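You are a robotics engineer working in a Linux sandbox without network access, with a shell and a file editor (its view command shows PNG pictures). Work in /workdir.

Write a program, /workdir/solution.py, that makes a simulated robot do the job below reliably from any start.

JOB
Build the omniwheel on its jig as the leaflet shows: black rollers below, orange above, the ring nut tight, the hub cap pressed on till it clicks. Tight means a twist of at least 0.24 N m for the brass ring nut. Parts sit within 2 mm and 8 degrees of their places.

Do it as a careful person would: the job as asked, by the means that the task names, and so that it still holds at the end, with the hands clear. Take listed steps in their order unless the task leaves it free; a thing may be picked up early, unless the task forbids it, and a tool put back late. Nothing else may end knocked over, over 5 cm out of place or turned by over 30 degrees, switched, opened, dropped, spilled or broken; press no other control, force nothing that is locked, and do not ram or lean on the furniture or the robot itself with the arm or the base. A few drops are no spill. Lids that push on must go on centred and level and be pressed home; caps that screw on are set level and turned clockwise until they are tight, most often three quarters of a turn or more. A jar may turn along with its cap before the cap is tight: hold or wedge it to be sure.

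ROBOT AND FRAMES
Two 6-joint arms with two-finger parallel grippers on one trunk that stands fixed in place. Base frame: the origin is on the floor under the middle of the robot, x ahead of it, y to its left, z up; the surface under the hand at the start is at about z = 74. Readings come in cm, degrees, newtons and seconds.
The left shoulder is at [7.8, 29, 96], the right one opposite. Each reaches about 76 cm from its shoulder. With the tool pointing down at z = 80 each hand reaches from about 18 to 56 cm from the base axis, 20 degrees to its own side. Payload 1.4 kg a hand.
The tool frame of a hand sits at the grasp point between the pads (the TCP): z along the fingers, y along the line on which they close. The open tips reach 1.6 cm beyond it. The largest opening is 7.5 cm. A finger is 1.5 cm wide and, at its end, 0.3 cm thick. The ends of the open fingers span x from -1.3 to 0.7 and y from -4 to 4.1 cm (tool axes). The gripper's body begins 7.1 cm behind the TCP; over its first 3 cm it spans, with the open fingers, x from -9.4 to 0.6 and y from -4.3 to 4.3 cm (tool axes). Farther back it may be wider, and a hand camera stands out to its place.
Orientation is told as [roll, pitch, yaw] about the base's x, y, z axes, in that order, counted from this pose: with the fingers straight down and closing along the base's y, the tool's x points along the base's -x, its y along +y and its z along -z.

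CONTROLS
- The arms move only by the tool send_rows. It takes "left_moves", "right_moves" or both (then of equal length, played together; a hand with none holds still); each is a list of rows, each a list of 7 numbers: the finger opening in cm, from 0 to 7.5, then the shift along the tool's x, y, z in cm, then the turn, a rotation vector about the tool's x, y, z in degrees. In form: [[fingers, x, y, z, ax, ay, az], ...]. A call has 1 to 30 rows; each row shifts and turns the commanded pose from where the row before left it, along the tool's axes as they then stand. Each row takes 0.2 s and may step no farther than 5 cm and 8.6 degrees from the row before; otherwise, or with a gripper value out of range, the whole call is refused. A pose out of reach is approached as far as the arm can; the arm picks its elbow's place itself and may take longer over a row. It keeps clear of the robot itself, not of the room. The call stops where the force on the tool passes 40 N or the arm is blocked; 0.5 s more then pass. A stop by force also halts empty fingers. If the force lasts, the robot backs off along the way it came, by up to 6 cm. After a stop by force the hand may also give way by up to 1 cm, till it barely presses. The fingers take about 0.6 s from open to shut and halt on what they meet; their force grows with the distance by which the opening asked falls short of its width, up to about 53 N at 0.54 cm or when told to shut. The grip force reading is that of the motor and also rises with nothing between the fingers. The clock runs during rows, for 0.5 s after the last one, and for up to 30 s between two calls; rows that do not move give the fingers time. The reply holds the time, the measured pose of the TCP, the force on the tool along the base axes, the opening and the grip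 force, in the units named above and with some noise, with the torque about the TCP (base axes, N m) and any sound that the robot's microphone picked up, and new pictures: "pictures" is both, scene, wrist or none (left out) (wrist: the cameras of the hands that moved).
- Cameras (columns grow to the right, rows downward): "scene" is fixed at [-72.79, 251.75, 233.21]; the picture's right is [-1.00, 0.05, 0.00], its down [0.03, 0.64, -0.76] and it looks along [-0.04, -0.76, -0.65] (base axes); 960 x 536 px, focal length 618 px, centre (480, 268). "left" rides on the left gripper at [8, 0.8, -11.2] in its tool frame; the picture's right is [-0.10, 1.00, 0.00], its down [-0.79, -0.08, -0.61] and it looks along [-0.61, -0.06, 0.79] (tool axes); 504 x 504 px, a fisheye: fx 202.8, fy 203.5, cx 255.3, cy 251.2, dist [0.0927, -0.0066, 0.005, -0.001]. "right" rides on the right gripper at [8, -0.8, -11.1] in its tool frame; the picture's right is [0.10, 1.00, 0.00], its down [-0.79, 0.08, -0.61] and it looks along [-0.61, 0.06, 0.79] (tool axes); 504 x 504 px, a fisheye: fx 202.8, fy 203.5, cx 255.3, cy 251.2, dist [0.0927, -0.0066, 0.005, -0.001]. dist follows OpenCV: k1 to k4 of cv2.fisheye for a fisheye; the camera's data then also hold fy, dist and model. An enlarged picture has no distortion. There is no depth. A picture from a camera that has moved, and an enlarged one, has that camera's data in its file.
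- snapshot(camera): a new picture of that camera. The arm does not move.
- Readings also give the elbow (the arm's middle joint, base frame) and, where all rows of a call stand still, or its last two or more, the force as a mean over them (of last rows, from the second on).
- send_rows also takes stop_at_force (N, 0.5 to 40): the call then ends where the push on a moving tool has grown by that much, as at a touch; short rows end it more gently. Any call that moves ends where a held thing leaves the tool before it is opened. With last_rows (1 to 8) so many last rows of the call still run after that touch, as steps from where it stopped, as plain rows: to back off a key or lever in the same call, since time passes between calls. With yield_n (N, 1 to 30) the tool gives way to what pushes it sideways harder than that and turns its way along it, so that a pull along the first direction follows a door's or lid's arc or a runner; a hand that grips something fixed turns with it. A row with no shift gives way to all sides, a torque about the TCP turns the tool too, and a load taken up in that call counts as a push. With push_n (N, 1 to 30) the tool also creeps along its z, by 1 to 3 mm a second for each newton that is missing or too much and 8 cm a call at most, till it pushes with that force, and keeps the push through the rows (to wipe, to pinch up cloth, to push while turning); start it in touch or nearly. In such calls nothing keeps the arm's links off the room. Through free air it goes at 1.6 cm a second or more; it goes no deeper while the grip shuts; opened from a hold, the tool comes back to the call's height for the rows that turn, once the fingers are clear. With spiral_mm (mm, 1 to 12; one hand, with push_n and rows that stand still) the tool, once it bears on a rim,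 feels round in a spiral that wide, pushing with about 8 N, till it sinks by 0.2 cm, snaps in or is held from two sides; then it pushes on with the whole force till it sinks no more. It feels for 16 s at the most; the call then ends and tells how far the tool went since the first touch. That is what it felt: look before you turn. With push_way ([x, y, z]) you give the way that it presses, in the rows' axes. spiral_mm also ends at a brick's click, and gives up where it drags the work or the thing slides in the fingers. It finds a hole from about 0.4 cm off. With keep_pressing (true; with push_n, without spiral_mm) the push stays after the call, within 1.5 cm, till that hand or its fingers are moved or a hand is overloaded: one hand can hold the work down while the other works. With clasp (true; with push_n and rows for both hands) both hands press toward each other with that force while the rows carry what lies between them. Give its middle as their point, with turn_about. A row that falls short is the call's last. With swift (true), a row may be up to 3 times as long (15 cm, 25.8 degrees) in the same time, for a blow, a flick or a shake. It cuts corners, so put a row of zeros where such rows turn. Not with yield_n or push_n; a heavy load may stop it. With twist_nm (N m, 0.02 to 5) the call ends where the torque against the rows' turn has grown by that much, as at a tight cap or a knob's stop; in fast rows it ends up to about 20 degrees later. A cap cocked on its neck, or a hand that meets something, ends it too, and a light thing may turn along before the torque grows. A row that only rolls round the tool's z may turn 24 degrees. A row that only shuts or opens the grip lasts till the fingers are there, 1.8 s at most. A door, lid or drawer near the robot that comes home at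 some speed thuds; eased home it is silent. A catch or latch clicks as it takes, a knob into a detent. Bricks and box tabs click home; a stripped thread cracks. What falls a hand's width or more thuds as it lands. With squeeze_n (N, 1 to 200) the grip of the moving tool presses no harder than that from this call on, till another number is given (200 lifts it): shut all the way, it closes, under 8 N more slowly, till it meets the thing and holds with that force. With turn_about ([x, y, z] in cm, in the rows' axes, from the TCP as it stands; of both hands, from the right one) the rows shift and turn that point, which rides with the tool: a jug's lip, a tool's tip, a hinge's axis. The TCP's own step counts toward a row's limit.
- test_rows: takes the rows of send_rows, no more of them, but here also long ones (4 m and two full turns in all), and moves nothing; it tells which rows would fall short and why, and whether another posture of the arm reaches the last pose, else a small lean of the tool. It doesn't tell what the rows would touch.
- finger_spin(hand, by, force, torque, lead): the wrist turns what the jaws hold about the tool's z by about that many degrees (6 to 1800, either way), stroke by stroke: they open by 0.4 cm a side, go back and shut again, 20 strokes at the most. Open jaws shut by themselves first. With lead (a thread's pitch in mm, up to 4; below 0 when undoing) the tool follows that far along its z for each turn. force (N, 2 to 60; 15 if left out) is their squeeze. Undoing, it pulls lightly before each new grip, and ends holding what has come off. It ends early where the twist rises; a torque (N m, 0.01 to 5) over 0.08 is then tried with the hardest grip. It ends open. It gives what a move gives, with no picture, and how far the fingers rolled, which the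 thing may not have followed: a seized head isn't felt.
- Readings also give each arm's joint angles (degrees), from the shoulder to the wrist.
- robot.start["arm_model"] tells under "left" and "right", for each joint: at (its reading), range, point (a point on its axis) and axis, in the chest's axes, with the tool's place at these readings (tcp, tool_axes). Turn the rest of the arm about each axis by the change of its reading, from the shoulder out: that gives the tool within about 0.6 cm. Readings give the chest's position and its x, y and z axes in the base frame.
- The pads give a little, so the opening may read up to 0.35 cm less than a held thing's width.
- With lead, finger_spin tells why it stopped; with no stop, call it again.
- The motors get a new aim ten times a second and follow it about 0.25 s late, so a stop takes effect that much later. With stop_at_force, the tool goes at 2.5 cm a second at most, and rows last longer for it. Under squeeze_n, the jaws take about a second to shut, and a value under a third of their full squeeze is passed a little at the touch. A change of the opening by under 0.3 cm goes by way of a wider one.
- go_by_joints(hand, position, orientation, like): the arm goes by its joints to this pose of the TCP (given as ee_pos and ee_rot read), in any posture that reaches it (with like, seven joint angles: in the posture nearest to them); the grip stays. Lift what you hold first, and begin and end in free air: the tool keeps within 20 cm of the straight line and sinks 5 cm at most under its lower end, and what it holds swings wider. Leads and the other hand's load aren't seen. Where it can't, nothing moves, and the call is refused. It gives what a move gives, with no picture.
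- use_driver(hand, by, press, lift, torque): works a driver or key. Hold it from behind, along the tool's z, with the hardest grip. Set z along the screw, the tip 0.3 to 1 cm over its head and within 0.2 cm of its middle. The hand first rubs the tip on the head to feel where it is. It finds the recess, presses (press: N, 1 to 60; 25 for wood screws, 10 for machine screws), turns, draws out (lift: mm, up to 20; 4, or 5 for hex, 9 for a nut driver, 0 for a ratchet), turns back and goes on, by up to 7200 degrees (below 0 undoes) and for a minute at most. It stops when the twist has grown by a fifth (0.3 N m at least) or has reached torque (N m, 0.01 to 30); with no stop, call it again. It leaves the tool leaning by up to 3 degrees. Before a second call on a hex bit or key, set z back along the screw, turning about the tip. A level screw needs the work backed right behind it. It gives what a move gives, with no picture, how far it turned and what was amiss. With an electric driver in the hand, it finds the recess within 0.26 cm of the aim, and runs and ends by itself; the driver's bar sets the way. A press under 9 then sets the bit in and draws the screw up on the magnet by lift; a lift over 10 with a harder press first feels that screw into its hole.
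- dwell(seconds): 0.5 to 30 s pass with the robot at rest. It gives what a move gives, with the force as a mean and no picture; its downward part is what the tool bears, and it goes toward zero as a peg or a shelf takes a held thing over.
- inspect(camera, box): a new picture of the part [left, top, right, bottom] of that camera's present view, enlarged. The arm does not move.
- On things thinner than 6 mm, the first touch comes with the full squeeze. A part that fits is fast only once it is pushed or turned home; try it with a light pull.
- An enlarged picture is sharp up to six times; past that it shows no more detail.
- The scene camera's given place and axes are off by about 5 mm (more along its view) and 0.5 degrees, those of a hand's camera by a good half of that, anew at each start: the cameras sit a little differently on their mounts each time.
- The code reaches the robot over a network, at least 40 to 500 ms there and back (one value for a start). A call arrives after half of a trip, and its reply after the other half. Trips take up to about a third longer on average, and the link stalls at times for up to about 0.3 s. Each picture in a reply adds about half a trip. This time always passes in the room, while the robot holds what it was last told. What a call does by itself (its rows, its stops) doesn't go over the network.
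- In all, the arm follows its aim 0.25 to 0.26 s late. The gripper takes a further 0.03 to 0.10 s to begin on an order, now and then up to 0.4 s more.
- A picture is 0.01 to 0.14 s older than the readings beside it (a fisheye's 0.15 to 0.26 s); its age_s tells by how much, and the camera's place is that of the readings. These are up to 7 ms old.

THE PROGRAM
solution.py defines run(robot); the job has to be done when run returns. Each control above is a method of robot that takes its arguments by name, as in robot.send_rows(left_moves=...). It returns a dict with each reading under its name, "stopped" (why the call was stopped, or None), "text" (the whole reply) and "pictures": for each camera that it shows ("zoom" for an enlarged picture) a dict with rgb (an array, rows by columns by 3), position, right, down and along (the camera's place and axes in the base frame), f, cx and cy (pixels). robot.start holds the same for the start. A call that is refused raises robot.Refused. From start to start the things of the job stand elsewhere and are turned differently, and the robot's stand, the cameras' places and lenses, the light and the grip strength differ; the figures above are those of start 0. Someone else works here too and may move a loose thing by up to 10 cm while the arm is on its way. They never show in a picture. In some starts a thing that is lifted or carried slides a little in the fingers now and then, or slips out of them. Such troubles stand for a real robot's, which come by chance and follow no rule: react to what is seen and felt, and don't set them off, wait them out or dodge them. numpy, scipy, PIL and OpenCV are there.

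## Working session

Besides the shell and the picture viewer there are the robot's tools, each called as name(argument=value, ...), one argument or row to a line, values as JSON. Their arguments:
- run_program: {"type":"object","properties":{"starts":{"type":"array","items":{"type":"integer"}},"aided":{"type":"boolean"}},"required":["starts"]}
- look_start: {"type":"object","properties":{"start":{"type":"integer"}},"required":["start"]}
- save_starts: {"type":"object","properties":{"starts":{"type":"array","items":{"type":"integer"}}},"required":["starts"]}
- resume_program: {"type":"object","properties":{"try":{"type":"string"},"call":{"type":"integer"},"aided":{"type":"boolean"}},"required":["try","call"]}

Start 0 reads:
clock: 0.0
left_ee_pos: [30.12, 14.36, 96.45]
left_ee_rot: [-0.2, 0.2, 0.0]
left_wrist_force: [0.0, -0.2, 0.3]
left_ft_torque: [-0.01, -0.01, -0.03]
left_finger_gap: 7.49
left_gripper_force: 0.1
left_joint angles: [28.6, 11.8, 0.0, 95.2, 73.2, 89.7, 28.6]
left_elbow: [12.54, 26.71, 121.85]
right_ee_pos: [30.87, -12.92, 96.43]
right_ee_rot: [0.6, -0.3, 0.1]
right_wrist_force: [0.6, 0.3, -1.2]
right_ft_torque: [0.02, -0.03, -0.03]
right_finger_gap: 7.5
right_gripper_force: 0.0
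right_joint angles: [30.2, 14.2, 0.0, 92.2, 73.1, 89.7, 30.0]
right_elbow: [13.09, -26.04, 121.53]
chest position: [-0.0, 0.01, 96.01]
chest axes: [[1.0, -0.0004, 0.0], [0.0004, 1.0, 0.0], [0.0, 0.0, 1.0]]
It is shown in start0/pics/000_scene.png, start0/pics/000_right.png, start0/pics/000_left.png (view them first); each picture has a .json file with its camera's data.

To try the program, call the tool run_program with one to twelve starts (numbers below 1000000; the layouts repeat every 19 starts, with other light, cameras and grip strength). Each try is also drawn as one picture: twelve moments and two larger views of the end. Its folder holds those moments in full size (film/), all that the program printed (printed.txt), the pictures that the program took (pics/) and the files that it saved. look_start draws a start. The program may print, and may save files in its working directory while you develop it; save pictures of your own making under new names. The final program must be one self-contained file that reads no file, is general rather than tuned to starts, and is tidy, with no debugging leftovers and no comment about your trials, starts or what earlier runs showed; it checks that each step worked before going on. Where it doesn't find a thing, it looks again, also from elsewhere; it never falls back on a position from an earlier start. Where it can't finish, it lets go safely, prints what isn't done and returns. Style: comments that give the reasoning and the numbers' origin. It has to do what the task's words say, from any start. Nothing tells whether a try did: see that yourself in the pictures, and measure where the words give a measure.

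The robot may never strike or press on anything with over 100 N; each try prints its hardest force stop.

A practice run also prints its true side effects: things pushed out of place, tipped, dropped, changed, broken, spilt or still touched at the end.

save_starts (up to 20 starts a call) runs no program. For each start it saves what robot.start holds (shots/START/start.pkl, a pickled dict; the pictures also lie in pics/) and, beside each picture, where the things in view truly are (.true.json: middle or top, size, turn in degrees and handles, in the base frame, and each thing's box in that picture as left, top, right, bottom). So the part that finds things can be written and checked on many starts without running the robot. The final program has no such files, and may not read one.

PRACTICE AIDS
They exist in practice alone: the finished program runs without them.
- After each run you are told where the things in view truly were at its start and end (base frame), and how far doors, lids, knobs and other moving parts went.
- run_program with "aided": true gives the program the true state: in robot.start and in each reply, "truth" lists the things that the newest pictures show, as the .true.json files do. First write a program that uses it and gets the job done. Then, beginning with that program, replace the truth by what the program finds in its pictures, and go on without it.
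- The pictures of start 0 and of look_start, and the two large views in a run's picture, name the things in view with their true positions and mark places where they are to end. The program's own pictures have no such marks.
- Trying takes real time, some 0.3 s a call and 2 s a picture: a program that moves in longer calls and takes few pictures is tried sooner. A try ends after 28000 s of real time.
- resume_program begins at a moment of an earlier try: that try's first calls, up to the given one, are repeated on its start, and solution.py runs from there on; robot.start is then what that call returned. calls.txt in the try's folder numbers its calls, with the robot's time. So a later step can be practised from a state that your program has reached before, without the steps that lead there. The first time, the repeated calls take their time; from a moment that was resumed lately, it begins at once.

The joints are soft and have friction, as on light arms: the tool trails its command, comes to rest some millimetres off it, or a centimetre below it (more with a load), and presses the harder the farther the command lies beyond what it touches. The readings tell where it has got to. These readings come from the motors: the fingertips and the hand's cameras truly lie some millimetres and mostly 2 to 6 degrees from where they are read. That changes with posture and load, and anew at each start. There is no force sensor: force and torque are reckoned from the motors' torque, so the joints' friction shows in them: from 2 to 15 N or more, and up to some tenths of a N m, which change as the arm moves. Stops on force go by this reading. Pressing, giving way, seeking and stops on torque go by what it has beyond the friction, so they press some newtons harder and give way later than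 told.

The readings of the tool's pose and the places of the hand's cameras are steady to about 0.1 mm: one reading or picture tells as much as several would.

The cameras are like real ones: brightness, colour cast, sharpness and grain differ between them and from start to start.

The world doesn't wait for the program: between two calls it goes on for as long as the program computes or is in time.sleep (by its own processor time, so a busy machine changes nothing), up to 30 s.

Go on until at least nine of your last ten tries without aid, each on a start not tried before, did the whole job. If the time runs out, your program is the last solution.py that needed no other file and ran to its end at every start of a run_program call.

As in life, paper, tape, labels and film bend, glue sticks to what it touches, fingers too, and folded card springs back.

```bash
cd /workdir; ls -laR . | head -50; nproc; free -g; python3 -c "import cv2, numpy, scipy; print(cv2.__version__, numpy.__version__, scipy.__version__)"; pip list 2>/dev/null
```

```text
.:
total 16
drwxr-xr-x  4 agent agent 4096 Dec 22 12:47 .
drwxr-xr-x 22 root  root  4096 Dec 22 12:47 ..
drwxr-xr-x  2 agent agent 4096 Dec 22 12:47 pics
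drwxr-xr-x  3 agent agent 4096 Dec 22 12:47 start0

./pics:
total 8
drwxr-xr-x 2 agent agent 4096 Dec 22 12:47 .
drwxr-xr-x 4 agent agent 4096 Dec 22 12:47 ..

./start0:
total 12
drwxr-xr-x 3 agent agent 4096 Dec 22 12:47 .
drwxr-xr-x 4 agent agent 4096 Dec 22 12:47 ..
drwxr-xr-x 2 agent agent 4096 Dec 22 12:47 pics

./start0/pics:
total 1244
drwxr-xr-x 2 agent agent   4096 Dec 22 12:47 .
drwxr-xr-x 3 agent agent   4096 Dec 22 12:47 ..
-rw-r--r-- 1 agent agent    271 Jan  1  1970 000_left.json
-rw-r--r-- 1 agent agent 287004 Jan  1  1970 000_left.png
-rw-r--r-- 1 agent agent    272 Jan  1  1970 000_right.json
-rw-r--r-- 1 agent agent 285824 Jan  1  1970 000_right.png
-rw-r--r-- 1 agent agent    197 Jan  1  1970 000_scene.json
-rw-r--r-- 1 agent agent 675800 Jan  1  1970 000_scene.png
2
               total        used        free      shared  buff/cache   available
Mem:               3           0           3           0           0           3
Swap:              0           0           0
4.12.0 2.3.5 1.16.1
```

View /workdir/start0/pics/000_scene.png

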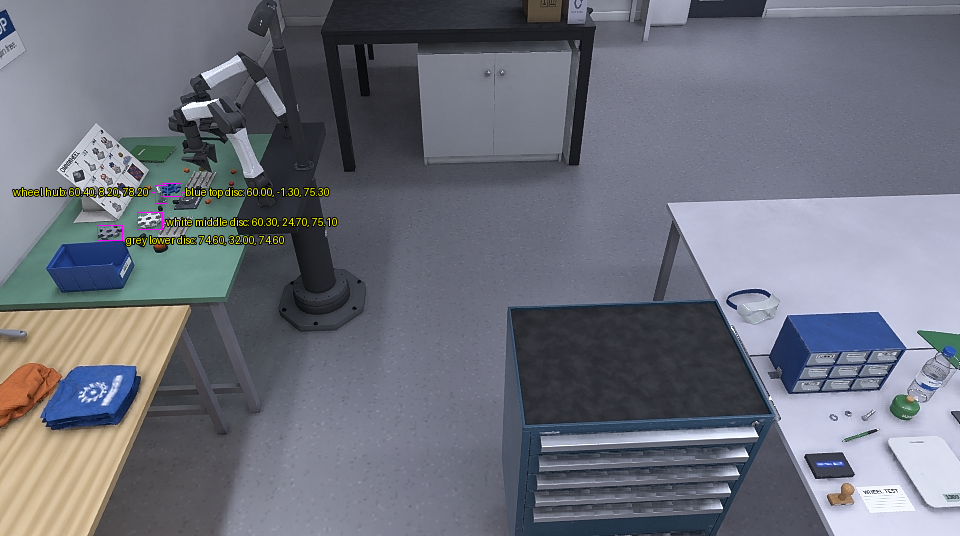

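View /workdir/start0/pics/000_right.png

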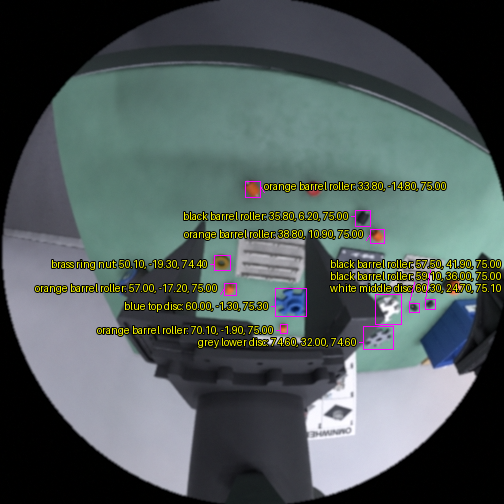

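View /workdir/start0/pics/000_left.png

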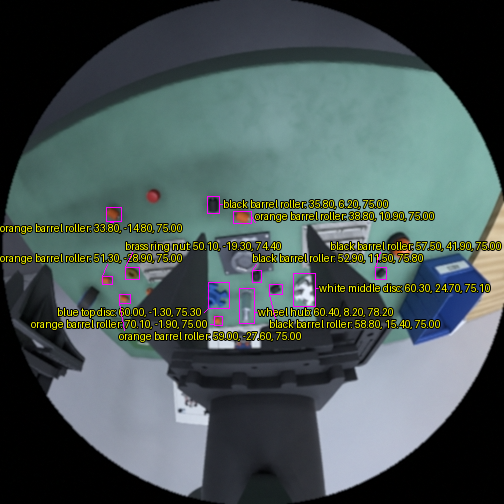

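save_starts(
  starts=[0,1,2,3,4,5,6,7,8,9,10,11,12,13,14,15,16,17,18],
)

```text
shots/0: start.pkl, pics/000_scene.true.json, pics/000_right.true.json, pics/000_left.true.json
shots/1: start.pkl, pics/000_scene.true.json, pics/000_right.true.json, pics/000_left.true.json
shots/2: start.pkl, pics/000_scene.true.json, pics/000_right.true.json, pics/000_left.true.json
shots/3: start.pkl, pics/000_scene.true.json, pics/000_right.true.json, pics/000_left.true.json
shots/4: start.pkl, pics/000_scene.true.json, pics/000_right.true.json, pics/000_left.true.json
shots/5: start.pkl, pics/000_scene.true.json, pics/000_right.true.json, pics/000_left.true.json
shots/6: start.pkl, pics/000_scene.true.json, pics/000_right.true.json, pics/000_left.true.json
shots/7: start.pkl, pics/000_scene.true.json, pics/000_right.true.json, pics/000_left.true.json
shots/8: start.pkl, pics/000_scene.true.json, pics/000_right.true.json, pics/000_left.true.json
shots/9: start.pkl, pics/000_scene.true.json, pics/000_right.true.json, pics/000_left.true.json
shots/10: start.pkl, pics/000_scene.true.json, pics/000_right.true.json, pics/000_left.true.json
shots/11: start.pkl, pics/000_scene.true.json, pics/000_right.true.json, pics/000_left.true.json
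shots/12: start.pkl, pics/000_scene.true.json, pics/000_right.true.json, pics/000_left.true.json
shots/13: start.pkl, pics/000_scene.true.json, pics/000_right.true.json, pics/000_left.true.json
shots/14: start.pkl, pics/000_scene.true.json, pics/000_right.true.json, pics/000_left.true.json
shots/15: start.pkl, pics/000_scene.true.json, pics/000_right.true.json, pics/000_left.true.json
shots/16: start.pkl, pics/000_scene.true.json, pics/000_right.true.json, pics/000_left.true.json
shots/17: start.pkl, pics/000_scene.true.json, pics/000_right.true.json, pics/000_left.true.json
shots/18: start.pkl, pics/000_scene.true.json, pics/000_right.true.json, pics/000_left.true.json
```

```bash
cd /workdir; cat start0/pics/*.json; python3 -m pip list 2>/dev/null; python3 --version; which gcc g++ cc clang
```

```text
{"position": [22.16, 15.2, 107.62], "right": [0.0988, 0.9951, -0.0044], "down": [0.7895, -0.0757, 0.609], "along": [0.6057, -0.0636, -0.7932], "f": 202.8, "cx": 255.3, "cy": 251.2, "fy": 203.5, "dist": [0.0927, -0.0066, 0.005, -0.001], "model": "fisheye", "age_s": 0.245}{"position": [22.73, -13.85, 107.42], "right": [-0.0989, 0.9951, 0.0096], "down": [0.7832, 0.0719, 0.6176], "along": [0.6139, 0.0686, -0.7864], "f": 202.8, "cx": 255.3, "cy": 251.2, "fy": 203.5, "dist": [0.0927, -0.0066, 0.005, -0.001], "model": "fisheye", "age_s": 0.176}{"position": [-72.79, 251.75, 233.21], "right": [-0.9989, 0.0467, 0.0], "down": [0.0302, 0.6447, -0.7639], "along": [-0.0357, -0.763, -0.6454], "f": 618.0, "cx": 480.0, "cy": 268.0, "age_s": 0.042}Python 3.13.15which: no gcc in (/usr/local/sbin:/usr/local/bin:/usr/sbin:/usr/bin:/sbin:/bin)
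which: no g++ in (/usr/local/sbin:/usr/local/bin:/usr/sbin:/usr/bin:/sbin:/bin)
which: no cc in (/usr/local/sbin:/usr/local/bin:/usr/sbin:/usr/bin:/sbin:/bin)
which: no clang in (/usr/local/sbin:/usr/local/bin:/usr/sbin:/usr/bin:/sbin:/bin)
```

```bash
cd /workdir; ls shots/0/pics; cat shots/0/pics/000_left.true.json; echo; cat shots/0/pics/000_scene.true.json; python3 -c "
import pickle
d=pickle.load(open('shots/0/start.pkl','rb'))
for k,v in d.items():
    if k=='pictures':
        for c,p in v.items(): print(c,{a:(b if a!='rgb' else b.shape) for a,b in p.items()})
    else: print(k,':',v)
"; ls $(python3 -c "import site;print(site.getsitepackages()[0])")
```

```text
000_left.json
000_left.png
000_left.true.json
000_right.json
000_right.png
000_right.true.json
000_scene.json
000_scene.png
000_scene.true.json
{"time_s": 0.0, "things": [{"name": "wheel hub", "centre": [60.4, 8.2, 78.2], "size": [3.4, 3.9, 8.4], "yaw": -154.0, "tilt": 0, "foot_top_z": [74.0, 82.4], "box": [239, 288, 254, 323]}, {"name": "grey lower disc", "centre": [74.6, 32.0, 74.6], "size": [9.3, 9.6, 1.3], "yaw": -1.0, "tilt": 0, "foot_top_z": [74.0, 75.3]}, {"name": "white middle disc", "centre": [60.3, 24.7, 75.1], "size": [9.6, 9.6, 2.2], "yaw": 103.0, "tilt": 0, "foot_top_z": [74.0, 76.2], "box": [293, 273, 315, 306]}, {"name": "blue top disc", "centre": [60.0, -1.3, 75.3], "size": [9.6, 9.3, 2.5], "yaw": -87.0, "tilt": 0, "foot_top_z": [74.0, 76.5], "box": [208, 282, 229, 308]}, {"name": "black barrel roller", "centre": [35.8, 6.2, 75.0], "size": [3.2, 2.0, 2.0], "yaw": 169.0, "tilt": 0, "foot_top_z": [74.0, 76.0], "box": [207, 196, 219, 213]}, {"name": "black barrel roller", "centre": [59.1, 36.0, 75.0], "size": [3.2, 2.0, 2.0], "yaw": -117.0, "tilt": 0, "foot_top_z": [74.0, 76.0]}, {"name": "black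 barrel roller", "centre": [52.9, 11.5, 75.8], "size": [3.2, 2.0, 2.0], "yaw": -1.0, "tilt": 0, "foot_top_z": [74.8, 76.8], "box": [252, 270, 261, 282]}, {"name": "black barrel roller", "centre": [58.8, 15.4, 75.0], "size": [3.2, 2.0, 2.0], "yaw": 119.0, "tilt": 0, "foot_top_z": [74.0, 76.0], "box": [269, 284, 282, 294]}, {"name": "black barrel roller", "centre": [57.5, 41.9, 75.0], "size": [3.2, 2.0, 2.0], "yaw": -35.0, "tilt": 0, "foot_top_z": [74.0, 76.0], "box": [375, 267, 386, 279]}, {"name": "orange barrel roller", "centre": [70.1, -1.9, 75.0], "size": [3.2, 2.0, 2.0], "yaw": -172.0, "tilt": 0, "foot_top_z": [74.0, 76.0], "box": [214, 316, 222, 325]}, {"name": "orange barrel roller", "centre": [51.3, -28.9, 75.0], "size": [3.2, 2.0, 2.0], "yaw": 74.0, "tilt": 0, "foot_top_z": [74.0, 76.0], "box": [102, 276, 112, 284]}, {"name": "orange barrel roller", "centre": [57.0, -17.2, 75.0], "size": [3.2, 2.0, 2.0], "yaw": -19.0, "tilt": 0, "foot_top_z": [74.0, 76.0]}, {"name": "orange barrel roller", "centre": [33.8, -14.8, 75.0], "size": [3.2, 2.0, 2.0], "yaw": -138.0, "tilt": 0, "foot_top_z": [74.0, 76.0], "box": [106, 207, 121, 221]}, {"name": "orange barrel roller", "centre": [59.0, -27.6, 75.0], "size": [3.2, 2.0, 2.0], "yaw": 57.0, "tilt": 0, "foot_top_z": [74.0, 76.0], "box": [119, 294, 130, 303]}, {"name": "orange barrel roller", "centre": [38.8, 10.9, 75.0], "size": [3.2, 2.0, 2.0], "yaw": -120.0, "tilt": 0, "foot_top_z": [74.0, 76.0], "box": [233, 211, 251, 223]}, {"name": "brass ring nut", "centre": [50.1, -19.3, 74.4], "size": [3.4, 3.2, 0.9], "yaw": -64.0, "tilt": 0, "foot_top_z": [74.0, 74.9], "box": [125, 267, 139, 279]}]}
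{"time_s": 0.0, "things": [{"name": "wheel hub", "centre": [60.4, 8.2, 78.2], "size": [3.4, 3.9, 8.4], "yaw": -154.0, "tilt": 0, "foot_top_z": [74.0, 82.4], "box": [155, 185, 167, 203]}, {"name": "grey lower disc", "centre": [74.6, 32.0, 74.6], "size": [9.3, 9.6, 1.3], "yaw": -1.0, "tilt": 0, "foot_top_z": [74.0, 75.3], "box": [97, 225, 122, 240]}, {"name": "white middle disc", "centre": [60.3, 24.7, 75.1], "size": [9.6, 9.6, 2.2], "yaw": 103.0, "tilt": 0, "foot_top_z": [74.0, 76.2], "box": [137, 212, 162, 229]}, {"name": "blue top disc", "centre": [60.0, -1.3, 75.3], "size": [9.6, 9.3, 2.5], "yaw": -87.0, "tilt": 0, "foot_top_z": [74.0, 76.5], "box": [161, 183, 181, 196]}, {"name": "black barrel roller", "centre": [35.8, 6.2, 75.0], "size": [3.2, 2.0, 2.0], "yaw": 169.0, "tilt": 0, "foot_top_z": [74.0, 76.0]}, {"name": "black barrel roller", "centre": [59.1, 36.0, 75.0], "size": [3.2, 2.0, 2.0], "yaw": -117.0, "tilt": 0, "foot_top_z": [74.0, 76.0]}, {"name": "black barrel roller", "centre": [52.9, 11.5, 75.8], "size": [3.2, 2.0, 2.0], "yaw": -1.0, "tilt": 0, "foot_top_z": [74.8, 76.8]}, {"name": "black barrel roller", "centre": [58.8, 15.4, 75.0], "size": [3.2, 2.0, 2.0], "yaw": 119.0, "tilt": 0, "foot_top_z": [74.0, 76.0]}, {"name": "black barrel roller", "centre": [57.5, 41.9, 75.0], "size": [3.2, 2.0, 2.0], "yaw": -35.0, "tilt": 0, "foot_top_z": [74.0, 76.0]}, {"name": "orange barrel roller", "centre": [70.1, -1.9, 75.0], "size": [3.2, 2.0, 2.0], "yaw": -172.0, "tilt": 0, "foot_top_z": [74.0, 76.0]}, {"name": "orange barrel roller", "centre": [51.3, -28.9, 75.0], "size": [3.2, 2.0, 2.0], "yaw": 74.0, "tilt": 0, "foot_top_z": [74.0, 76.0]}, {"name": "orange barrel roller", "centre": [57.0, -17.2, 75.0], "size": [3.2, 2.0, 2.0], "yaw": -19.0, "tilt": 0, "foot_top_z": [74.0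, 76.0]}, {"name": "orange barrel roller", "centre": [33.8, -14.8, 75.0], "size": [3.2, 2.0, 2.0], "yaw": -138.0, "tilt": 0, "foot_top_z": [74.0, 76.0]}, {"name": "orange barrel roller", "centre": [59.0, -27.6, 75.0], "size": [3.2, 2.0, 2.0], "yaw": 57.0, "tilt": 0, "foot_top_z": [74.0, 76.0]}, {"name": "orange barrel roller", "centre": [38.8, 10.9, 75.0], "size": [3.2, 2.0, 2.0], "yaw": -120.0, "tilt": 0, "foot_top_z": [74.0, 76.0]}, {"name": "brass ring nut", "centre": [50.1, -19.3, 74.4], "size": [3.4, 3.2, 0.9], "yaw": -64.0, "tilt": 0, "foot_top_z": [74.0, 74.9]}]}stopped : None
text : clock: 0.0
left_ee_pos: [30.12, 14.36, 96.45]
left_ee_rot: [-0.2, 0.2, 0.0]
left_wrist_force: [0.0, -0.2, 0.3]
left_ft_torque: [-0.01, -0.01, -0.03]
left_finger_gap: 7.49
left_gripper_force: 0.1
left_joint angles: [28.6, 11.8, 0.0, 95.2, 73.2, 89.7, 28.6]
left_elbow: [12.54, 26.71, 121.85]
right_ee_pos: [30.87, -12.92, 96.43]
right_ee_rot: [0.6, -0.3, 0.1]
right_wrist_force: [0.6, 0.3, -1.2]
right_ft_torque: [0.02, -0.03, -0.03]
right_finger_gap: 7.5
right_gripper_force: 0.0
right_joint angles: [30.2, 14.2, 0.0, 92.2, 73.1, 89.7, 30.0]
right_elbow: [13.09, -26.04, 121.53]
chest position: [-0.0, 0.01, 96.01]
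chest axes: [[1.0, -0.0004, 0.0], [0.0004, 1.0, 0.0], [0.0, 0.0, 1.0]]
clock : 0.0
left_ee_pos : [30.12, 14.36, 96.45]
left_ee_rot : [-0.2, 0.2, 0.0]
left_wrist_force : [0.0, -0.2, 0.3]
left_ft_torque : [-0.01, -0.01, -0.03]
left_finger_gap : 7.49
left_gripper_force : 0.1
left_joint angles : [28.6, 11.8, 0.0, 95.2, 73.2, 89.7, 28.6]
left_elbow : [12.54, 26.71, 121.85]
right_ee_pos : [30.87, -12.92, 96.43]
right_ee_rot : [0.6, -0.3, 0.1]
right_wrist_force : [0.6, 0.3, -1.2]
right_ft_torque : [0.02, -0.03, -0.03]
right_finger_gap : 7.5
right_gripper_force : 0.0
right_joint angles : [30.2, 14.2, 0.0, 92.2, 73.1, 89.7, 30.0]
right_elbow : [13.09, -26.04, 121.53]
chest position : [-0.0, 0.01, 96.01]
chest axes : [[1.0, -0.0004, 0.0], [0.0004, 1.0, 0.0], [0.0, 0.0, 1.0]]
scene {'position': array([-72.79, 251.75, 233.21]), 'right': array([-0.9989,  0.0467,  0.    ]), 'down': array([ 0.0302,  0.6447, -0.7639]), 'along': array([-0.0357, -0.763 , -0.6454]), 'f': 618.0, 'cx': 480.0, 'cy': 268.0, 'age_s': 0.042, 'rgb': (536, 960, 3)}
right {'position': array([ 22.73, -13.85, 107.42]), 'right': array([-0.0989,  0.9951,  0.0096]), 'down': array([0.7832, 0.0719, 0.6176]), 'along': array([ 0.6139,  0.0686, -0.7864]), 'f': 202.8, 'cx': 255.3, 'cy': 251.2, 'fy': 203.5, 'dist': array([ 0.0927, -0.0066,  0.005 , -0.001 ]), 'model': 'fisheye', 'age_s': 0.176, 'rgb': (504, 504, 3)}
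left {'position': array([ 22.16,  15.2 , 107.62]), 'right': array([ 0.0988,  0.9951, -0.0044]), 'down': array([ 0.7895, -0.0757,  0.609 ]), 'along': array([ 0.6057, -0.0636, -0.7932]), 'f': 202.8, 'cx': 255.3, 'cy': 251.2, 'fy': 203.5, 'dist': array([ 0.0927, -0.0066,  0.005 , -0.001 ]), 'model': 'fisheye', 'age_s': 0.245, 'rgb': (504, 504, 3)}
arm_model : {'left': {'at': [28.58, 11.76, 0.0, 95.18, 73.17, 89.68, 28.56], 'range': [[-148.0, 173.0], [-88.0, 118.0], [0.0, 0.0], [2.0, 175.0], [-88.0, 88.0], [2.0, 178.0], [-118.0, 118.0]], 'point': [[6.0, 30.0, -4.09], [7.76, 29.04, 0.0], [7.76, 29.04, 0.0], [12.48, 26.47, 25.85], [34.6, 14.42, 24.45], [38.05, 12.54, 17.04], [34.57, 14.42, 13.52]], 'axis': [[0.0, 0.0, -1.0], [0.4783, 0.8782, 0.0], [0.0, 0.0, 0.0], [0.4783, 0.8782, 0.0], [0.4783, 0.8782, 0.0], [0.8782, -0.4783, -0.0019], [0.0044, 0.004, 1.0]], 'slides': [False, False, False, False, False, False, False], 'tcp': [30.11, 14.37, 0.44], 'tool_axes': [[-1.0, 0.0002, 0.0044], [0.0002, 1.0, -0.004], [-0.0044, -0.004, -1.0]]}, 'right': {'at': [30.16, 14.16, 0.0, 92.17, 73.09, 89.67, 30.01], 'range': [[-148.0, 173.0], [-88.0, 118.0], [0.0, 0.0], [2.0, 175.0], [-88.0, 88.0], [2.0, 178.0], [-118.0, 118.0]], 'point': [[6.0, -30.0, -4.09], [7.73, -28.99, 0.0], [7.73, -28.99, 0.0], [13.31, -25.75, 25.6], [35.1, -13.09, 24.47], [38.58, -11.07, 17.11], [35.19, -13.02, 13.54]], 'axis': [[0.0, 0.0, 1.0], [-0.5024, 0.8646, 0.0], [0.0, 0.0, 0.0], [-0.5024, 0.8646, 0.0], [-0.5024, 0.8646, 0.0], [-0.8646, -0.5024, -0.0102], [0.0059, 0.0101, -0.9999]], 'slides': [False, False, False, False, False, False, False], 'tcp': [30.86, -12.9, 0.42], 'tool_axes': [[-1.0, -0.0025, -0.0059], [-0.0026, 0.9999, 0.0101], [0.0059, 0.0101, -0.9999]]}}
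OpenGL
PIL
__pycache__
absl
absl_py-2.2.2.dist-info
etils
etils-1.12.0.dist-info
fsspec
fsspec-2024.12.0.dist-info
glfw
glfw-2.10.0.dist-info
importlib_resources
importlib_resources-6.4.4.dist-info
mujoco
mujoco-3.10.0.dist-info
mujoco.libs
numpy
numpy-2.3.5.dist-info
numpy.libs
pillow-12.3.0.dist-info
pillow.libs
pyopengl-3.1.10.dist-info
scipy
scipy-1.16.1.dist-info
scipy.libs
typing_extensions-4.15.0.dist-info
typing_extensions.py
zipp
zipp-3.21.0.dist-info
```

```bash
cd /workdir; mkdir -p my; cat > solution.py <<'EOF'
import numpy as np
from PIL import Image
def run(robot):
    def sv(r,n):
        p=r['pictures']['zoom']; Image.fromarray(p['rgb']).save(n+'.png'); print(n,{k:v for k,v in p.items() if k!='rgb'},p['rgb'].shape)
    print(robot.start.get('truth'))
    print(dir(robot))
    r=robot.inspect(camera='scene',box=[40,110,170,230]); sv(r,'z_leaf'); print(r['text'])
    r=robot.inspect(camera='scene',box=[90,150,260,270]); sv(r,'z_parts')
    r=robot.inspect(camera='left',box=[190,220,330,330]); sv(r,'z_left')
    r=robot.inspect(camera='right',box=[200,220,330,330]); sv(r,'z_right')
    r=robot.inspect(camera='right',box=[280,340,380,440]); sv(r,'z_right2')
    print(r.keys()); print(r.get('truth'))
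EOF
python3 - <<'EOF'
import json,glob
for s in range(19):
    T={}
    for c in ['scene','left','right']:
        for t in json.load(open(f'/workdir/shots/{s}/pics/000_{c}.true.json'))['things']:
            T[(t['name'],tuple(t['centre']))]=t
    print('start',s)
    for k,t in sorted(T.items()):
        if 'roller' not in k[0]: print('  ',t['name'],t['centre'],t['size'],t['yaw'],t['tilt'])
    for col in ['black','orange']:
        print('  ',col,[tuple(t['centre']) for k,t in T.items() if col in k[0]])
EOF
```

```text
start 0
   blue top disc [60.0, -1.3, 75.3] [9.6, 9.3, 2.5] -87.0 0
   brass ring nut [50.1, -19.3, 74.4] [3.4, 3.2, 0.9] -64.0 0
   grey lower disc [74.6, 32.0, 74.6] [9.3, 9.6, 1.3] -1.0 0
   wheel hub [60.4, 8.2, 78.2] [3.4, 3.9, 8.4] -154.0 0
   white middle disc [60.3, 24.7, 75.1] [9.6, 9.6, 2.2] 103.0 0
   black [(35.8, 6.2, 75.0), (59.1, 36.0, 75.0), (52.9, 11.5, 75.8), (58.8, 15.4, 75.0), (57.5, 41.9, 75.0)]
   orange [(70.1, -1.9, 75.0), (51.3, -28.9, 75.0), (57.0, -17.2, 75.0), (33.8, -14.8, 75.0), (59.0, -27.6, 75.0), (38.8, 10.9, 75.0)]
start 1
   blue top disc [61.8, -18.6, 75.3] [9.6, 9.3, 2.5] -88.0 0
   brass ring nut [55.2, -35.0, 74.4] [3.4, 3.2, 0.9] 160.0 0
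   grey lower disc [60.9, 26.9, 74.6] [9.3, 9.6, 1.3] -89.0 0
   wheel hub [68.7, -32.5, 78.2] [3.4, 3.9, 8.4] 33.0 0
   white middle disc [62.2, 0.1, 75.1] [9.6, 9.6, 2.2] -145.0 0
   black [(47.5, -1.0, 75.8), (37.8, 10.0, 75.0), (25.8, 18.0, 75.0), (31.4, 7.0, 75.0), (36.3, 15.1, 75.0)]
   orange [(34.4, -40.8, 75.0), (58.1, -29.2, 75.0), (65.7, -44.2, 75.0), (33.0, -10.7, 75.0), (46.6, -13.9, 75.0), (70.4, -20.6, 75.0)]
start 2
   blue top disc [35.6, 0.4, 75.3] [9.6, 9.3, 2.5] 39.0 0
   grey lower disc [72.9, 36.1, 74.6] [9.3, 9.6, 1.3] -141.0 0
   wheel hub [57.5, 32.5, 78.2] [3.4, 3.9, 8.4] 17.0 0
   white middle disc [61.1, 18.4, 75.1] [9.6, 9.6, 2.2] 6.0 0
   black [(32.0, 11.0, 75.0), (52.1, 7.3, 75.8), (36.2, 27.6, 75.0), (59.2, 4.8, 75.0), (67.2, -1.3, 75.0), (30.6, 21.4, 75.0)]
   orange [(56.6, -20.1, 75.0), (57.0, -3.3, 75.0), (39.4, -22.5, 75.0), (50.9, -12.7, 75.8), (47.2, 9.1, 75.8), (25.3, -7.8, 75.0)]
start 3
   blue top disc [37.5, -25.1, 75.3] [9.6, 9.3, 2.5] 18.0 0
   grey lower disc [69.4, 39.4, 74.6] [9.3, 9.6, 1.3] 130.0 0
   wheel hub [60.9, 13.0, 78.2] [3.4, 3.9, 8.4] -122.0 0
   white middle disc [61.0, 22.8, 75.1] [9.6, 9.6, 2.2] -98.0 0
   black [(48.7, 5.3, 75.8), (40.9, 27.5, 75.4), (52.4, 9.9, 75.8), (29.7, 30.8, 75.0), (41.2, 33.1, 75.1), (63.1, 2.5, 75.0)]
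   orange [(67.3, 9.5, 75.0), (57.7, 3.6, 75.0), (35.9, 7.9, 75.0), (66.3, -3.8, 75.0), (36.6, -15.4, 75.0), (39.8, -2.7, 75.0)]
start 4
   blue top disc [64.3, -4.7, 75.3] [9.6, 9.3, 2.5] -98.0 0
   grey lower disc [69.9, 31.8, 74.6] [9.3, 9.6, 1.3] -137.0 0
   wheel hub [63.7, -18.9, 78.2] [3.4, 3.9, 8.4] -167.0 0
   white middle disc [62.9, 14.6, 75.1] [9.6, 9.6, 2.2] -83.0 0
   black [(37.0, 24.1, 75.0), (56.1, 4.2, 75.0), (36.8, 7.9, 75.0), (45.1, 20.0, 75.4), (39.1, 14.3, 75.0), (39.3, -1.9, 75.0)]
   orange [(33.0, -4.4, 75.0), (57.6, -26.7, 75.0), (32.0, -22.8, 75.0), (44.7, -3.3, 75.8), (53.2, -32.0, 75.0), (39.9, -8.8, 75.0)]
start 5
   blue top disc [62.1, -2.2, 75.3] [9.6, 9.3, 2.5] -91.0 0
   brass ring nut [32.0, -15.9, 74.4] [3.4, 3.2, 0.9] 124.0 0
   grey lower disc [60.6, 43.5, 74.6] [9.3, 9.6, 1.3] -123.0 0
   red hub cap [54.4, -21.4, 74.6] [2.4, 2.4, 1.3] 155.0 0
   wheel hub [60.3, -17.8, 78.2] [3.4, 3.9, 8.4] -55.0 0
   white middle disc [60.1, 23.9, 75.1] [9.6, 9.6, 2.2] -88.0 0
   black [(39.9, 6.6, 75.0), (38.5, 17.4, 75.0), (73.6, 32.4, 75.0), (48.8, 14.5, 75.8), (49.0, -0.6, 75.1)]
   orange [(51.8, 7.5, 75.8), (67.4, -21.6, 75.0), (37.5, 1.2, 75.0), (44.1, -25.5, 75.0), (38.0, -7.4, 75.0)]
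start 6
   blue top disc [59.3, -14.4, 75.3] [9.6, 9.3, 2.5] -59.0 0
   grey lower disc [67.7, 21.4, 74.6] [9.3, 9.6, 1.3] 89.0 0
   wheel hub [54.7, -33.8, 78.2] [3.4, 3.9, 8.4] 177.0 0
   white middle disc [64.0, 6.1, 75.1] [9.6, 9.6, 2.2] -83.0 0
   black [(39.6, -9.7, 75.0), (52.4, -3.5, 75.8), (69.5, -6.3, 75.0), (36.4, -0.9, 75.0), (48.6, -9.8, 75.8), (27.4, 13.0, 75.0)]
   orange [(42.8, 5.0, 75.0), (40.1, -15.0, 75.0), (61.6, -29.3, 75.0), (27.5, 0.4, 75.0), (34.7, -23.8, 75.0), (58.5, -24.7, 75.0)]
start 7
   blue top disc [65.9, -9.1, 75.3] [9.6, 9.3, 2.5] 103.0 0
   grey lower disc [74.8, 28.8, 74.6] [9.3, 9.6, 1.3] 168.0 0
   wheel hub [38.5, 22.1, 78.2] [3.4, 3.9, 8.4] 79.0 0
   white middle disc [61.5, 16.5, 75.1] [9.6, 9.6, 2.2] -90.0 0
   black [(55.9, 25.8, 75.0), (63.0, 1.3, 75.0), (36.7, 29.5, 75.0), (61.5, 27.3, 75.0), (63.8, 5.9, 75.0), (41.1, -4.4, 75.0)]
   orange [(51.4, -34.7, 75.0), (33.7, -8.2, 75.0), (53.1, 12.0, 75.0), (43.7, 13.0, 75.0), (36.8, 9.8, 75.0), (56.9, -20.7, 75.0)]
start 8
   blue top disc [64.2, -2.4, 75.3] [9.6, 9.3, 2.5] 145.0 0
   grey lower disc [67.4, 36.3, 74.6] [9.3, 9.6, 1.3] 2.0 0
   wheel hub [57.1, 8.7, 78.2] [3.4, 3.9, 8.4] -46.0 0
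   white middle disc [67.5, 13.3, 75.1] [9.6, 9.6, 2.2] -102.0 0
   black [(38.2, 17.9, 75.0), (41.7, 37.7, 75.0), (53.8, -4.6, 75.0), (47.2, 9.6, 75.8), (31.5, 28.8, 75.0), (37.8, 3.6, 75.0)]
   orange [(43.5, -3.3, 75.0), (57.7, -36.9, 75.0), (35.3, -5.9, 75.0), (33.6, -18.3, 75.0), (30.3, 7.5, 75.0), (34.8, -24.1, 75.0)]
start 9
   blue top disc [59.5, 2.8, 75.3] [9.6, 9.3, 2.5] -113.0 0
   grey lower disc [66.5, 34.3, 74.6] [9.3, 9.6, 1.3] 90.0 0
   wheel hub [37.7, 11.8, 78.2] [3.4, 3.9, 8.4] -112.0 0
   white middle disc [58.7, 22.6, 75.1] [9.6, 9.6, 2.2] 3.0 0
   black [(68.4, 26.2, 75.0), (61.8, 13.3, 75.0), (57.5, 38.0, 75.0), (69.5, 5.9, 75.0), (35.2, 3.5, 75.0), (28.7, 24.5, 75.0)]
   orange [(31.9, 13.2, 75.0), (51.5, -22.7, 75.0), (74.1, -17.4, 75.0), (70.6, 17.5, 75.0), (62.1, -9.0, 75.0), (37.9, -2.7, 75.0)]
start 10
   blue top disc [66.8, -0.4, 75.3] [9.6, 9.3, 2.5] -118.0 0
   grey lower disc [60.3, 22.2, 74.6] [9.3, 9.6, 1.3] -75.0 0
   wheel hub [55.7, -22.5, 78.2] [3.4, 3.9, 8.4] 12.0 0
   white middle disc [28.6, 3.2, 75.1] [9.6, 9.6, 2.2] 77.0 0
   black [(37.1, 19.4, 75.0), (71.2, 21.6, 75.0), (36.5, 24.7, 75.0), (41.1, 31.2, 75.0), (59.6, 5.6, 75.0), (71.5, 33.9, 75.0)]
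   orange [(38.2, 6.8, 75.0), (31.1, -11.2, 75.0), (59.8, -16.9, 75.0), (60.0, 10.0, 75.0), (36.2, 12.7, 75.0), (58.7, -11.9, 75.0)]
start 11
   blue top disc [58.7, -3.7, 75.3] [9.6, 9.3, 2.5] -179.0 0
   grey lower disc [64.6, 34.4, 74.6] [9.3, 9.6, 1.3] -86.0 0
   wheel hub [39.2, 18.3, 78.2] [3.4, 3.9, 8.4] 170.0 0
   white middle disc [60.3, 19.3, 75.1] [9.6, 9.6, 2.2] -86.0 0
   black [(55.7, 37.8, 75.0), (70.1, 11.4, 75.0), (47.0, 14.0, 75.8), (39.0, 41.5, 75.0), (56.0, 31.2, 75.0), (64.5, 9.0, 75.0)]
   orange [(68.7, -3.0, 75.0), (37.7, -10.6, 75.0), (62.0, -27.8, 75.0), (55.4, -21.9, 75.0), (58.3, 8.9, 75.0), (60.1, -12.9, 75.0)]
start 12
   blue top disc [71.3, -4.0, 75.3] [9.6, 9.3, 2.5] 151.0 0
   brass ring nut [35.6, -9.8, 74.4] [3.4, 3.2, 0.9] -122.0 0
   grey lower disc [71.2, 33.6, 74.6] [9.3, 9.6, 1.3] 165.0 0
   wheel hub [37.5, 15.1, 78.2] [3.4, 3.9, 8.4] -14.0 0
   white middle disc [67.4, 16.8, 75.1] [9.6, 9.6, 2.2] -87.0 0
   black [(45.9, 7.8, 75.0), (51.7, -4.5, 75.0), (69.1, 7.4, 75.0), (43.4, 14.8, 75.0), (59.5, -3.1, 75.0), (40.5, 23.1, 75.0)]
   orange [(65.6, -20.6, 75.0), (44.1, -15.3, 75.0), (47.9, -32.0, 75.0), (56.7, -30.6, 75.0), (38.5, -18.8, 75.0)]
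start 13
   blue top disc [60.4, -3.3, 75.3] [9.6, 9.3, 2.5] -81.0 0
   grey lower disc [61.7, 38.0, 74.6] [9.3, 9.6, 1.3] -160.0 0
   wheel hub [36.8, 13.4, 78.2] [3.4, 3.9, 8.4] -46.0 0
   white middle disc [59.5, 16.0, 75.1] [9.6, 9.6, 2.2] 5.0 0
   black [(30.1, 15.2, 75.0), (40.0, 22.3, 75.0), (44.4, 19.6, 75.0), (38.6, 27.7, 75.0), (39.1, -2.0, 75.0), (80.6, 30.2, 75.0)]
   orange [(69.3, 7.4, 75.0), (41.4, 5.9, 75.0), (70.7, -0.7, 75.0), (47.9, -14.1, 76.0), (39.3, -19.8, 75.0), (38.2, -7.6, 75.0)]
start 14
   blue top disc [63.1, -1.8, 75.3] [9.6, 9.3, 2.5] -28.0 0
   grey lower disc [65.0, 39.6, 74.6] [9.3, 9.6, 1.3] 107.0 0
   wheel hub [62.7, -23.7, 78.2] [3.4, 3.9, 8.4] -18.0 0
   white middle disc [65.3, 14.1, 75.1] [9.6, 9.6, 2.2] -76.0 0
   black [(47.6, 39.7, 75.0), (45.1, 31.9, 75.4), (39.0, 10.8, 75.0), (55.2, 18.9, 75.0), (39.3, 19.8, 75.0), (33.2, 18.0, 75.0)]
   orange [(53.2, 2.6, 75.0), (34.1, -18.6, 75.0), (57.3, -12.1, 75.0), (32.9, 11.2, 75.0), (33.2, -10.5, 75.0), (53.0, -22.4, 75.0)]
start 15
   blue top disc [59.4, -12.5, 75.3] [9.6, 9.3, 2.5] 47.0 0
   grey lower disc [65.9, 34.4, 74.6] [9.3, 9.6, 1.3] 71.0 0
   wheel hub [33.6, 23.0, 78.2] [3.4, 3.9, 8.4] -96.0 0
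   white middle disc [65.9, 18.9, 75.1] [9.6, 9.6, 2.2] -161.0 0
   black [(30.0, 29.1, 75.0), (54.9, 12.8, 75.0), (68.6, -2.1, 75.0), (38.8, 32.2, 75.0), (36.5, 3.8, 75.0), (31.4, 4.2, 75.0)]
   orange [(52.2, -32.6, 75.0), (59.7, -23.9, 75.0), (57.2, 7.3, 75.0), (54.1, -23.0, 75.0), (26.7, -3.4, 75.9), (38.7, 9.4, 75.0)]
start 16
   blue top disc [65.3, -10.2, 75.3] [9.6, 9.3, 2.5] 84.0 0
   brass ring nut [33.1, -9.4, 74.4] [3.4, 3.2, 0.9] -102.0 0
   grey lower disc [62.4, 27.6, 74.6] [9.3, 9.6, 1.3] 155.0 0
   wheel hub [47.1, -7.4, 78.2] [3.4, 3.9, 8.4] 74.0 0
   white middle disc [65.2, 12.9, 75.1] [9.6, 9.6, 2.2] -23.0 0
   black [(55.2, 9.5, 75.0), (32.6, 2.8, 75.0), (42.8, 9.8, 75.0), (36.9, 15.5, 75.0), (30.9, 23.4, 75.0), (38.9, 27.3, 75.0)]
   orange [(30.1, -9.8, 75.0), (65.6, 1.7, 75.0), (51.1, -30.9, 75.0), (57.3, -12.2, 75.0), (43.6, -0.4, 75.8)]
start 17
   blue top disc [62.6, -1.9, 75.3] [9.6, 9.3, 2.5] -172.0 0
   grey lower disc [71.9, 34.3, 74.6] [9.3, 9.6, 1.3] 10.0 0
   wheel hub [47.6, 7.6, 78.2] [3.4, 3.9, 8.4] 174.0 0
   white middle disc [63.0, 11.0, 75.1] [9.6, 9.6, 2.2] -86.0 0
   black [(30.0, 11.0, 75.0), (62.6, 21.5, 75.0), (61.9, 29.0, 75.0), (37.6, -5.6, 75.0), (36.3, 5.6, 75.0), (45.8, -9.6, 75.0)]
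   orange [(34.4, 0.0, 75.0), (53.2, -8.5, 75.0), (29.2, -1.7, 75.0), (51.2, -30.7, 75.0), (43.4, -2.1, 75.8), (39.3, -32.5, 75.0)]
start 18
   blue top disc [64.6, -8.0, 75.3] [9.6, 9.3, 2.5] 85.0 0
   grey lower disc [72.6, 29.8, 74.6] [9.3, 9.6, 1.3] -130.0 0
   wheel hub [59.3, -19.1, 78.2] [3.4, 3.9, 8.4] 114.0 0
   white middle disc [67.2, 13.3, 75.1] [9.6, 9.6, 2.2] -70.0 0
   black [(48.3, 24.0, 75.4), (37.9, -1.4, 75.0), (53.0, 7.7, 75.0), (29.9, 3.9, 75.0), (56.6, 2.4, 75.0), (38.8, 13.0, 75.0)]
   orange [(67.1, -31.2, 75.0), (46.8, -9.7, 75.0), (35.3, -9.4, 75.0), (70.3, -16.8, 75.0), (39.8, 4.9, 75.0), (39.6, -31.8, 75.0)]
```

run_program(
  starts=[0],
  aided=true,
)

```text
start 0: the program ran to its end; ended at 2 s after 5 calls; force stops 0; side effects: none; picture: runs/002_start0/film.png
truly, at the start (base frame, cm): wheel hub middle [60.4, 8.2, 78.2], turned -154.0 degrees; grey lower disc middle [74.6, 32.0, 74.6], turned -1.0 degrees; white middle disc middle [60.3, 24.7, 75.1], turned 103.0 degrees; blue top disc middle [60.0, -1.3, 75.3], turned -87.0 degrees; black barrel roller middle [35.8, 6.2, 75.0], turned 169.0 degrees; black barrel roller middle [59.1, 36.0, 75.0], turned -117.0 degrees; black barrel roller middle [52.9, 11.5, 75.8], turned -1.0 degrees; black barrel roller middle [58.8, 15.4, 75.0], turned 119.0 degrees; black barrel roller middle [57.5, 41.9, 75.0], turned -35.0 degrees; orange barrel roller middle [70.1, -1.9, 75.0], turned -172.0 degrees; orange barrel roller middle [51.3, -28.9, 75.0], turned 74.0 degrees; orange barrel roller middle [57.0, -17.2, 75.0], turned -19.0 degrees; orange barrel roller middle [33.8, -14.8, 75.0], turned -138.0 degrees; orange barrel roller middle [59.0, -27.6, 75.0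], turned 57.0 degrees; orange barrel roller middle [38.8, 10.9, 75.0], turned -120.0 degrees; brass ring nut middle [50.1, -19.3, 74.4], turned -64.0 degrees
truly, at the end (base frame, cm): wheel hub middle [60.4, 8.2, 78.2], turned -154.0 degrees; grey lower disc middle [74.6, 32.0, 74.6], turned -1.0 degrees; white middle disc middle [60.3, 24.7, 75.1], turned 103.0 degrees; blue top disc middle [60.0, -1.3, 75.3], turned -87.0 degrees; black barrel roller middle [35.8, 6.2, 75.0], turned 169.0 degrees; black barrel roller middle [59.1, 36.0, 75.0], turned -117.0 degrees; black barrel roller middle [52.9, 11.5, 75.8], turned -1.0 degrees; black barrel roller middle [58.8, 15.4, 75.0], turned 119.0 degrees; black barrel roller middle [57.5, 41.9, 75.0], turned -35.0 degrees; orange barrel roller middle [70.1, -1.9, 75.0], turned -172.0 degrees; orange barrel roller middle [51.3, -28.9, 75.0], turned 74.0 degrees; orange barrel roller middle [57.0, -17.2, 75.0], turned -19.0 degrees; orange barrel roller middle [33.8, -14.8, 75.0], turned -138.0 degrees; orange barrel roller middle [59.0, -27.6, 75.0], turned 57.0 degrees; orange barrel roller middle [38.8, 10.9, 75.0], turned -120.0 degrees; brass ring nut middle [50.1, -19.3, 74.4], turned -64.0 degrees
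]), 'down': array([0.7831, 0.0722, 0.6177]), 'along': array([ 0.614 ,  0.0691, -0.7863]), 'f': 565.2, 'cx': -37.3, 'cy': -259.8, 'age_s': 0.159} (504, 504, 3)
dict_keys(['stopped', 'text', '2.79 times; it has an f, cx and cy of its own', 'truth', 'pictures'])
[{'name': 'wheel hub', 'centre': [60.4, 8.2, 78.2], 'size': [3.4, 3.9, 8.4], 'yaw': -154.0, 'tilt': 0, 'foot_top_z': [74.0, 82.4]}, {'name': 'grey lower disc', 'centre': [74.6, 32.0, 74.6], 'size': [9.3, 9.6, 1.3], 'yaw': -1.0, 'tilt': 0, 'foot_top_z': [74.0, 75.3]}, {'name': 'white middle disc', 'centre': [60.3, 24.7, 75.1], 'size': [9.6, 9.6, 2.2], 'yaw': 103.0, 'tilt': 0, 'foot_top_z': [74.0, 76.2]}, {'name': 'blue top disc', 'centre': [60.0, -1.3, 75.3], 'size': [9.6, 9.3, 2.5], 'yaw': -87.0, 'tilt': 0, 'foot_top_z': [74.0, 76.5]}, {'name': 'black barrel roller', 'centre': [35.8, 6.2, 75.0], 'size': [3.2, 2.0, 2.0], 'yaw': 169.0, 'tilt': 0, 'foot_top_z': [74.0, 76.0]}, {'name': 'black barrel roller', 'centre': [59.1, 36.0, 75.0], 'size': [3.2, 2.0, 2.0], 'yaw': -117.0, 'tilt': 0, 'foot_top_z': [74.0, 76.0]}, {'name': 'black barrel roller', 'centre': [52.9, 11.5, 75.8], 'size': [3.2, 2.0, 2.0], 'yaw': -1.0, 'tilt': 0, 'foot_top_z': [74.8, 76.8]}, {'name': 'black barrel roller', 'centre': [58.8, 15.4, 75.0], 'size': [3.2, 2.0, 2.0], 'yaw': 119.0, 'tilt': 0, 'foot_top_z': [74.0, 76.0]}, {'name': 'black barrel roller', 'centre': [57.5, 41.9, 75.0], 'size': [3.2, 2.0, 2.0], 'yaw': -35.0, 'tilt': 0, 'foot_top_z': [74.0, 76.0]}, {'name': 'orange barrel roller', 'centre': [70.1, -1.9, 75.0], 'size': [3.2, 2.0, 2.0], 'yaw': -172.0, 'tilt': 0, 'foot_top_z': [74.0, 76.0]}, {'name': 'orange barrel roller', 'centre': [51.3, -28.9, 75.0], 'size': [3.2, 2.0, 2.0], 'yaw': 74.0, 'tilt': 0, 'foot_top_z': [74.0, 76.0]}, {'name': 'orange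 barrel roller', 'centre': [57.0, -17.2, 75.0], 'size': [3.2, 2.0, 2.0], 'yaw': -19.0, 'tilt': 0, 'foot_top_z': [74.0, 76.0]}, {'name': 'orange barrel roller', 'centre': [33.8, -14.8, 75.0], 'size': [3.2, 2.0, 2.0], 'yaw': -138.0, 'tilt': 0, 'foot_top_z': [74.0, 76.0]}, {'name': 'orange barrel roller', 'centre': [59.0, -27.6, 75.0], 'size': [3.2, 2.0, 2.0], 'yaw': 57.0, 'tilt': 0, 'foot_top_z': [74.0, 76.0]}, {'name': 'orange barrel roller', 'centre': [38.8, 10.9, 75.0], 'size': [3.2, 2.0, 2.0], 'yaw': -120.0, 'tilt': 0, 'foot_top_z': [74.0, 76.0]}, {'name': 'brass ring nut', 'centre': [50.1, -19.3, 74.4], 'size': [3.4, 3.2, 0.9], 'yaw': -64.0, 'tilt': 0, 'foot_top_z': [74.0, 74.9]}]
```

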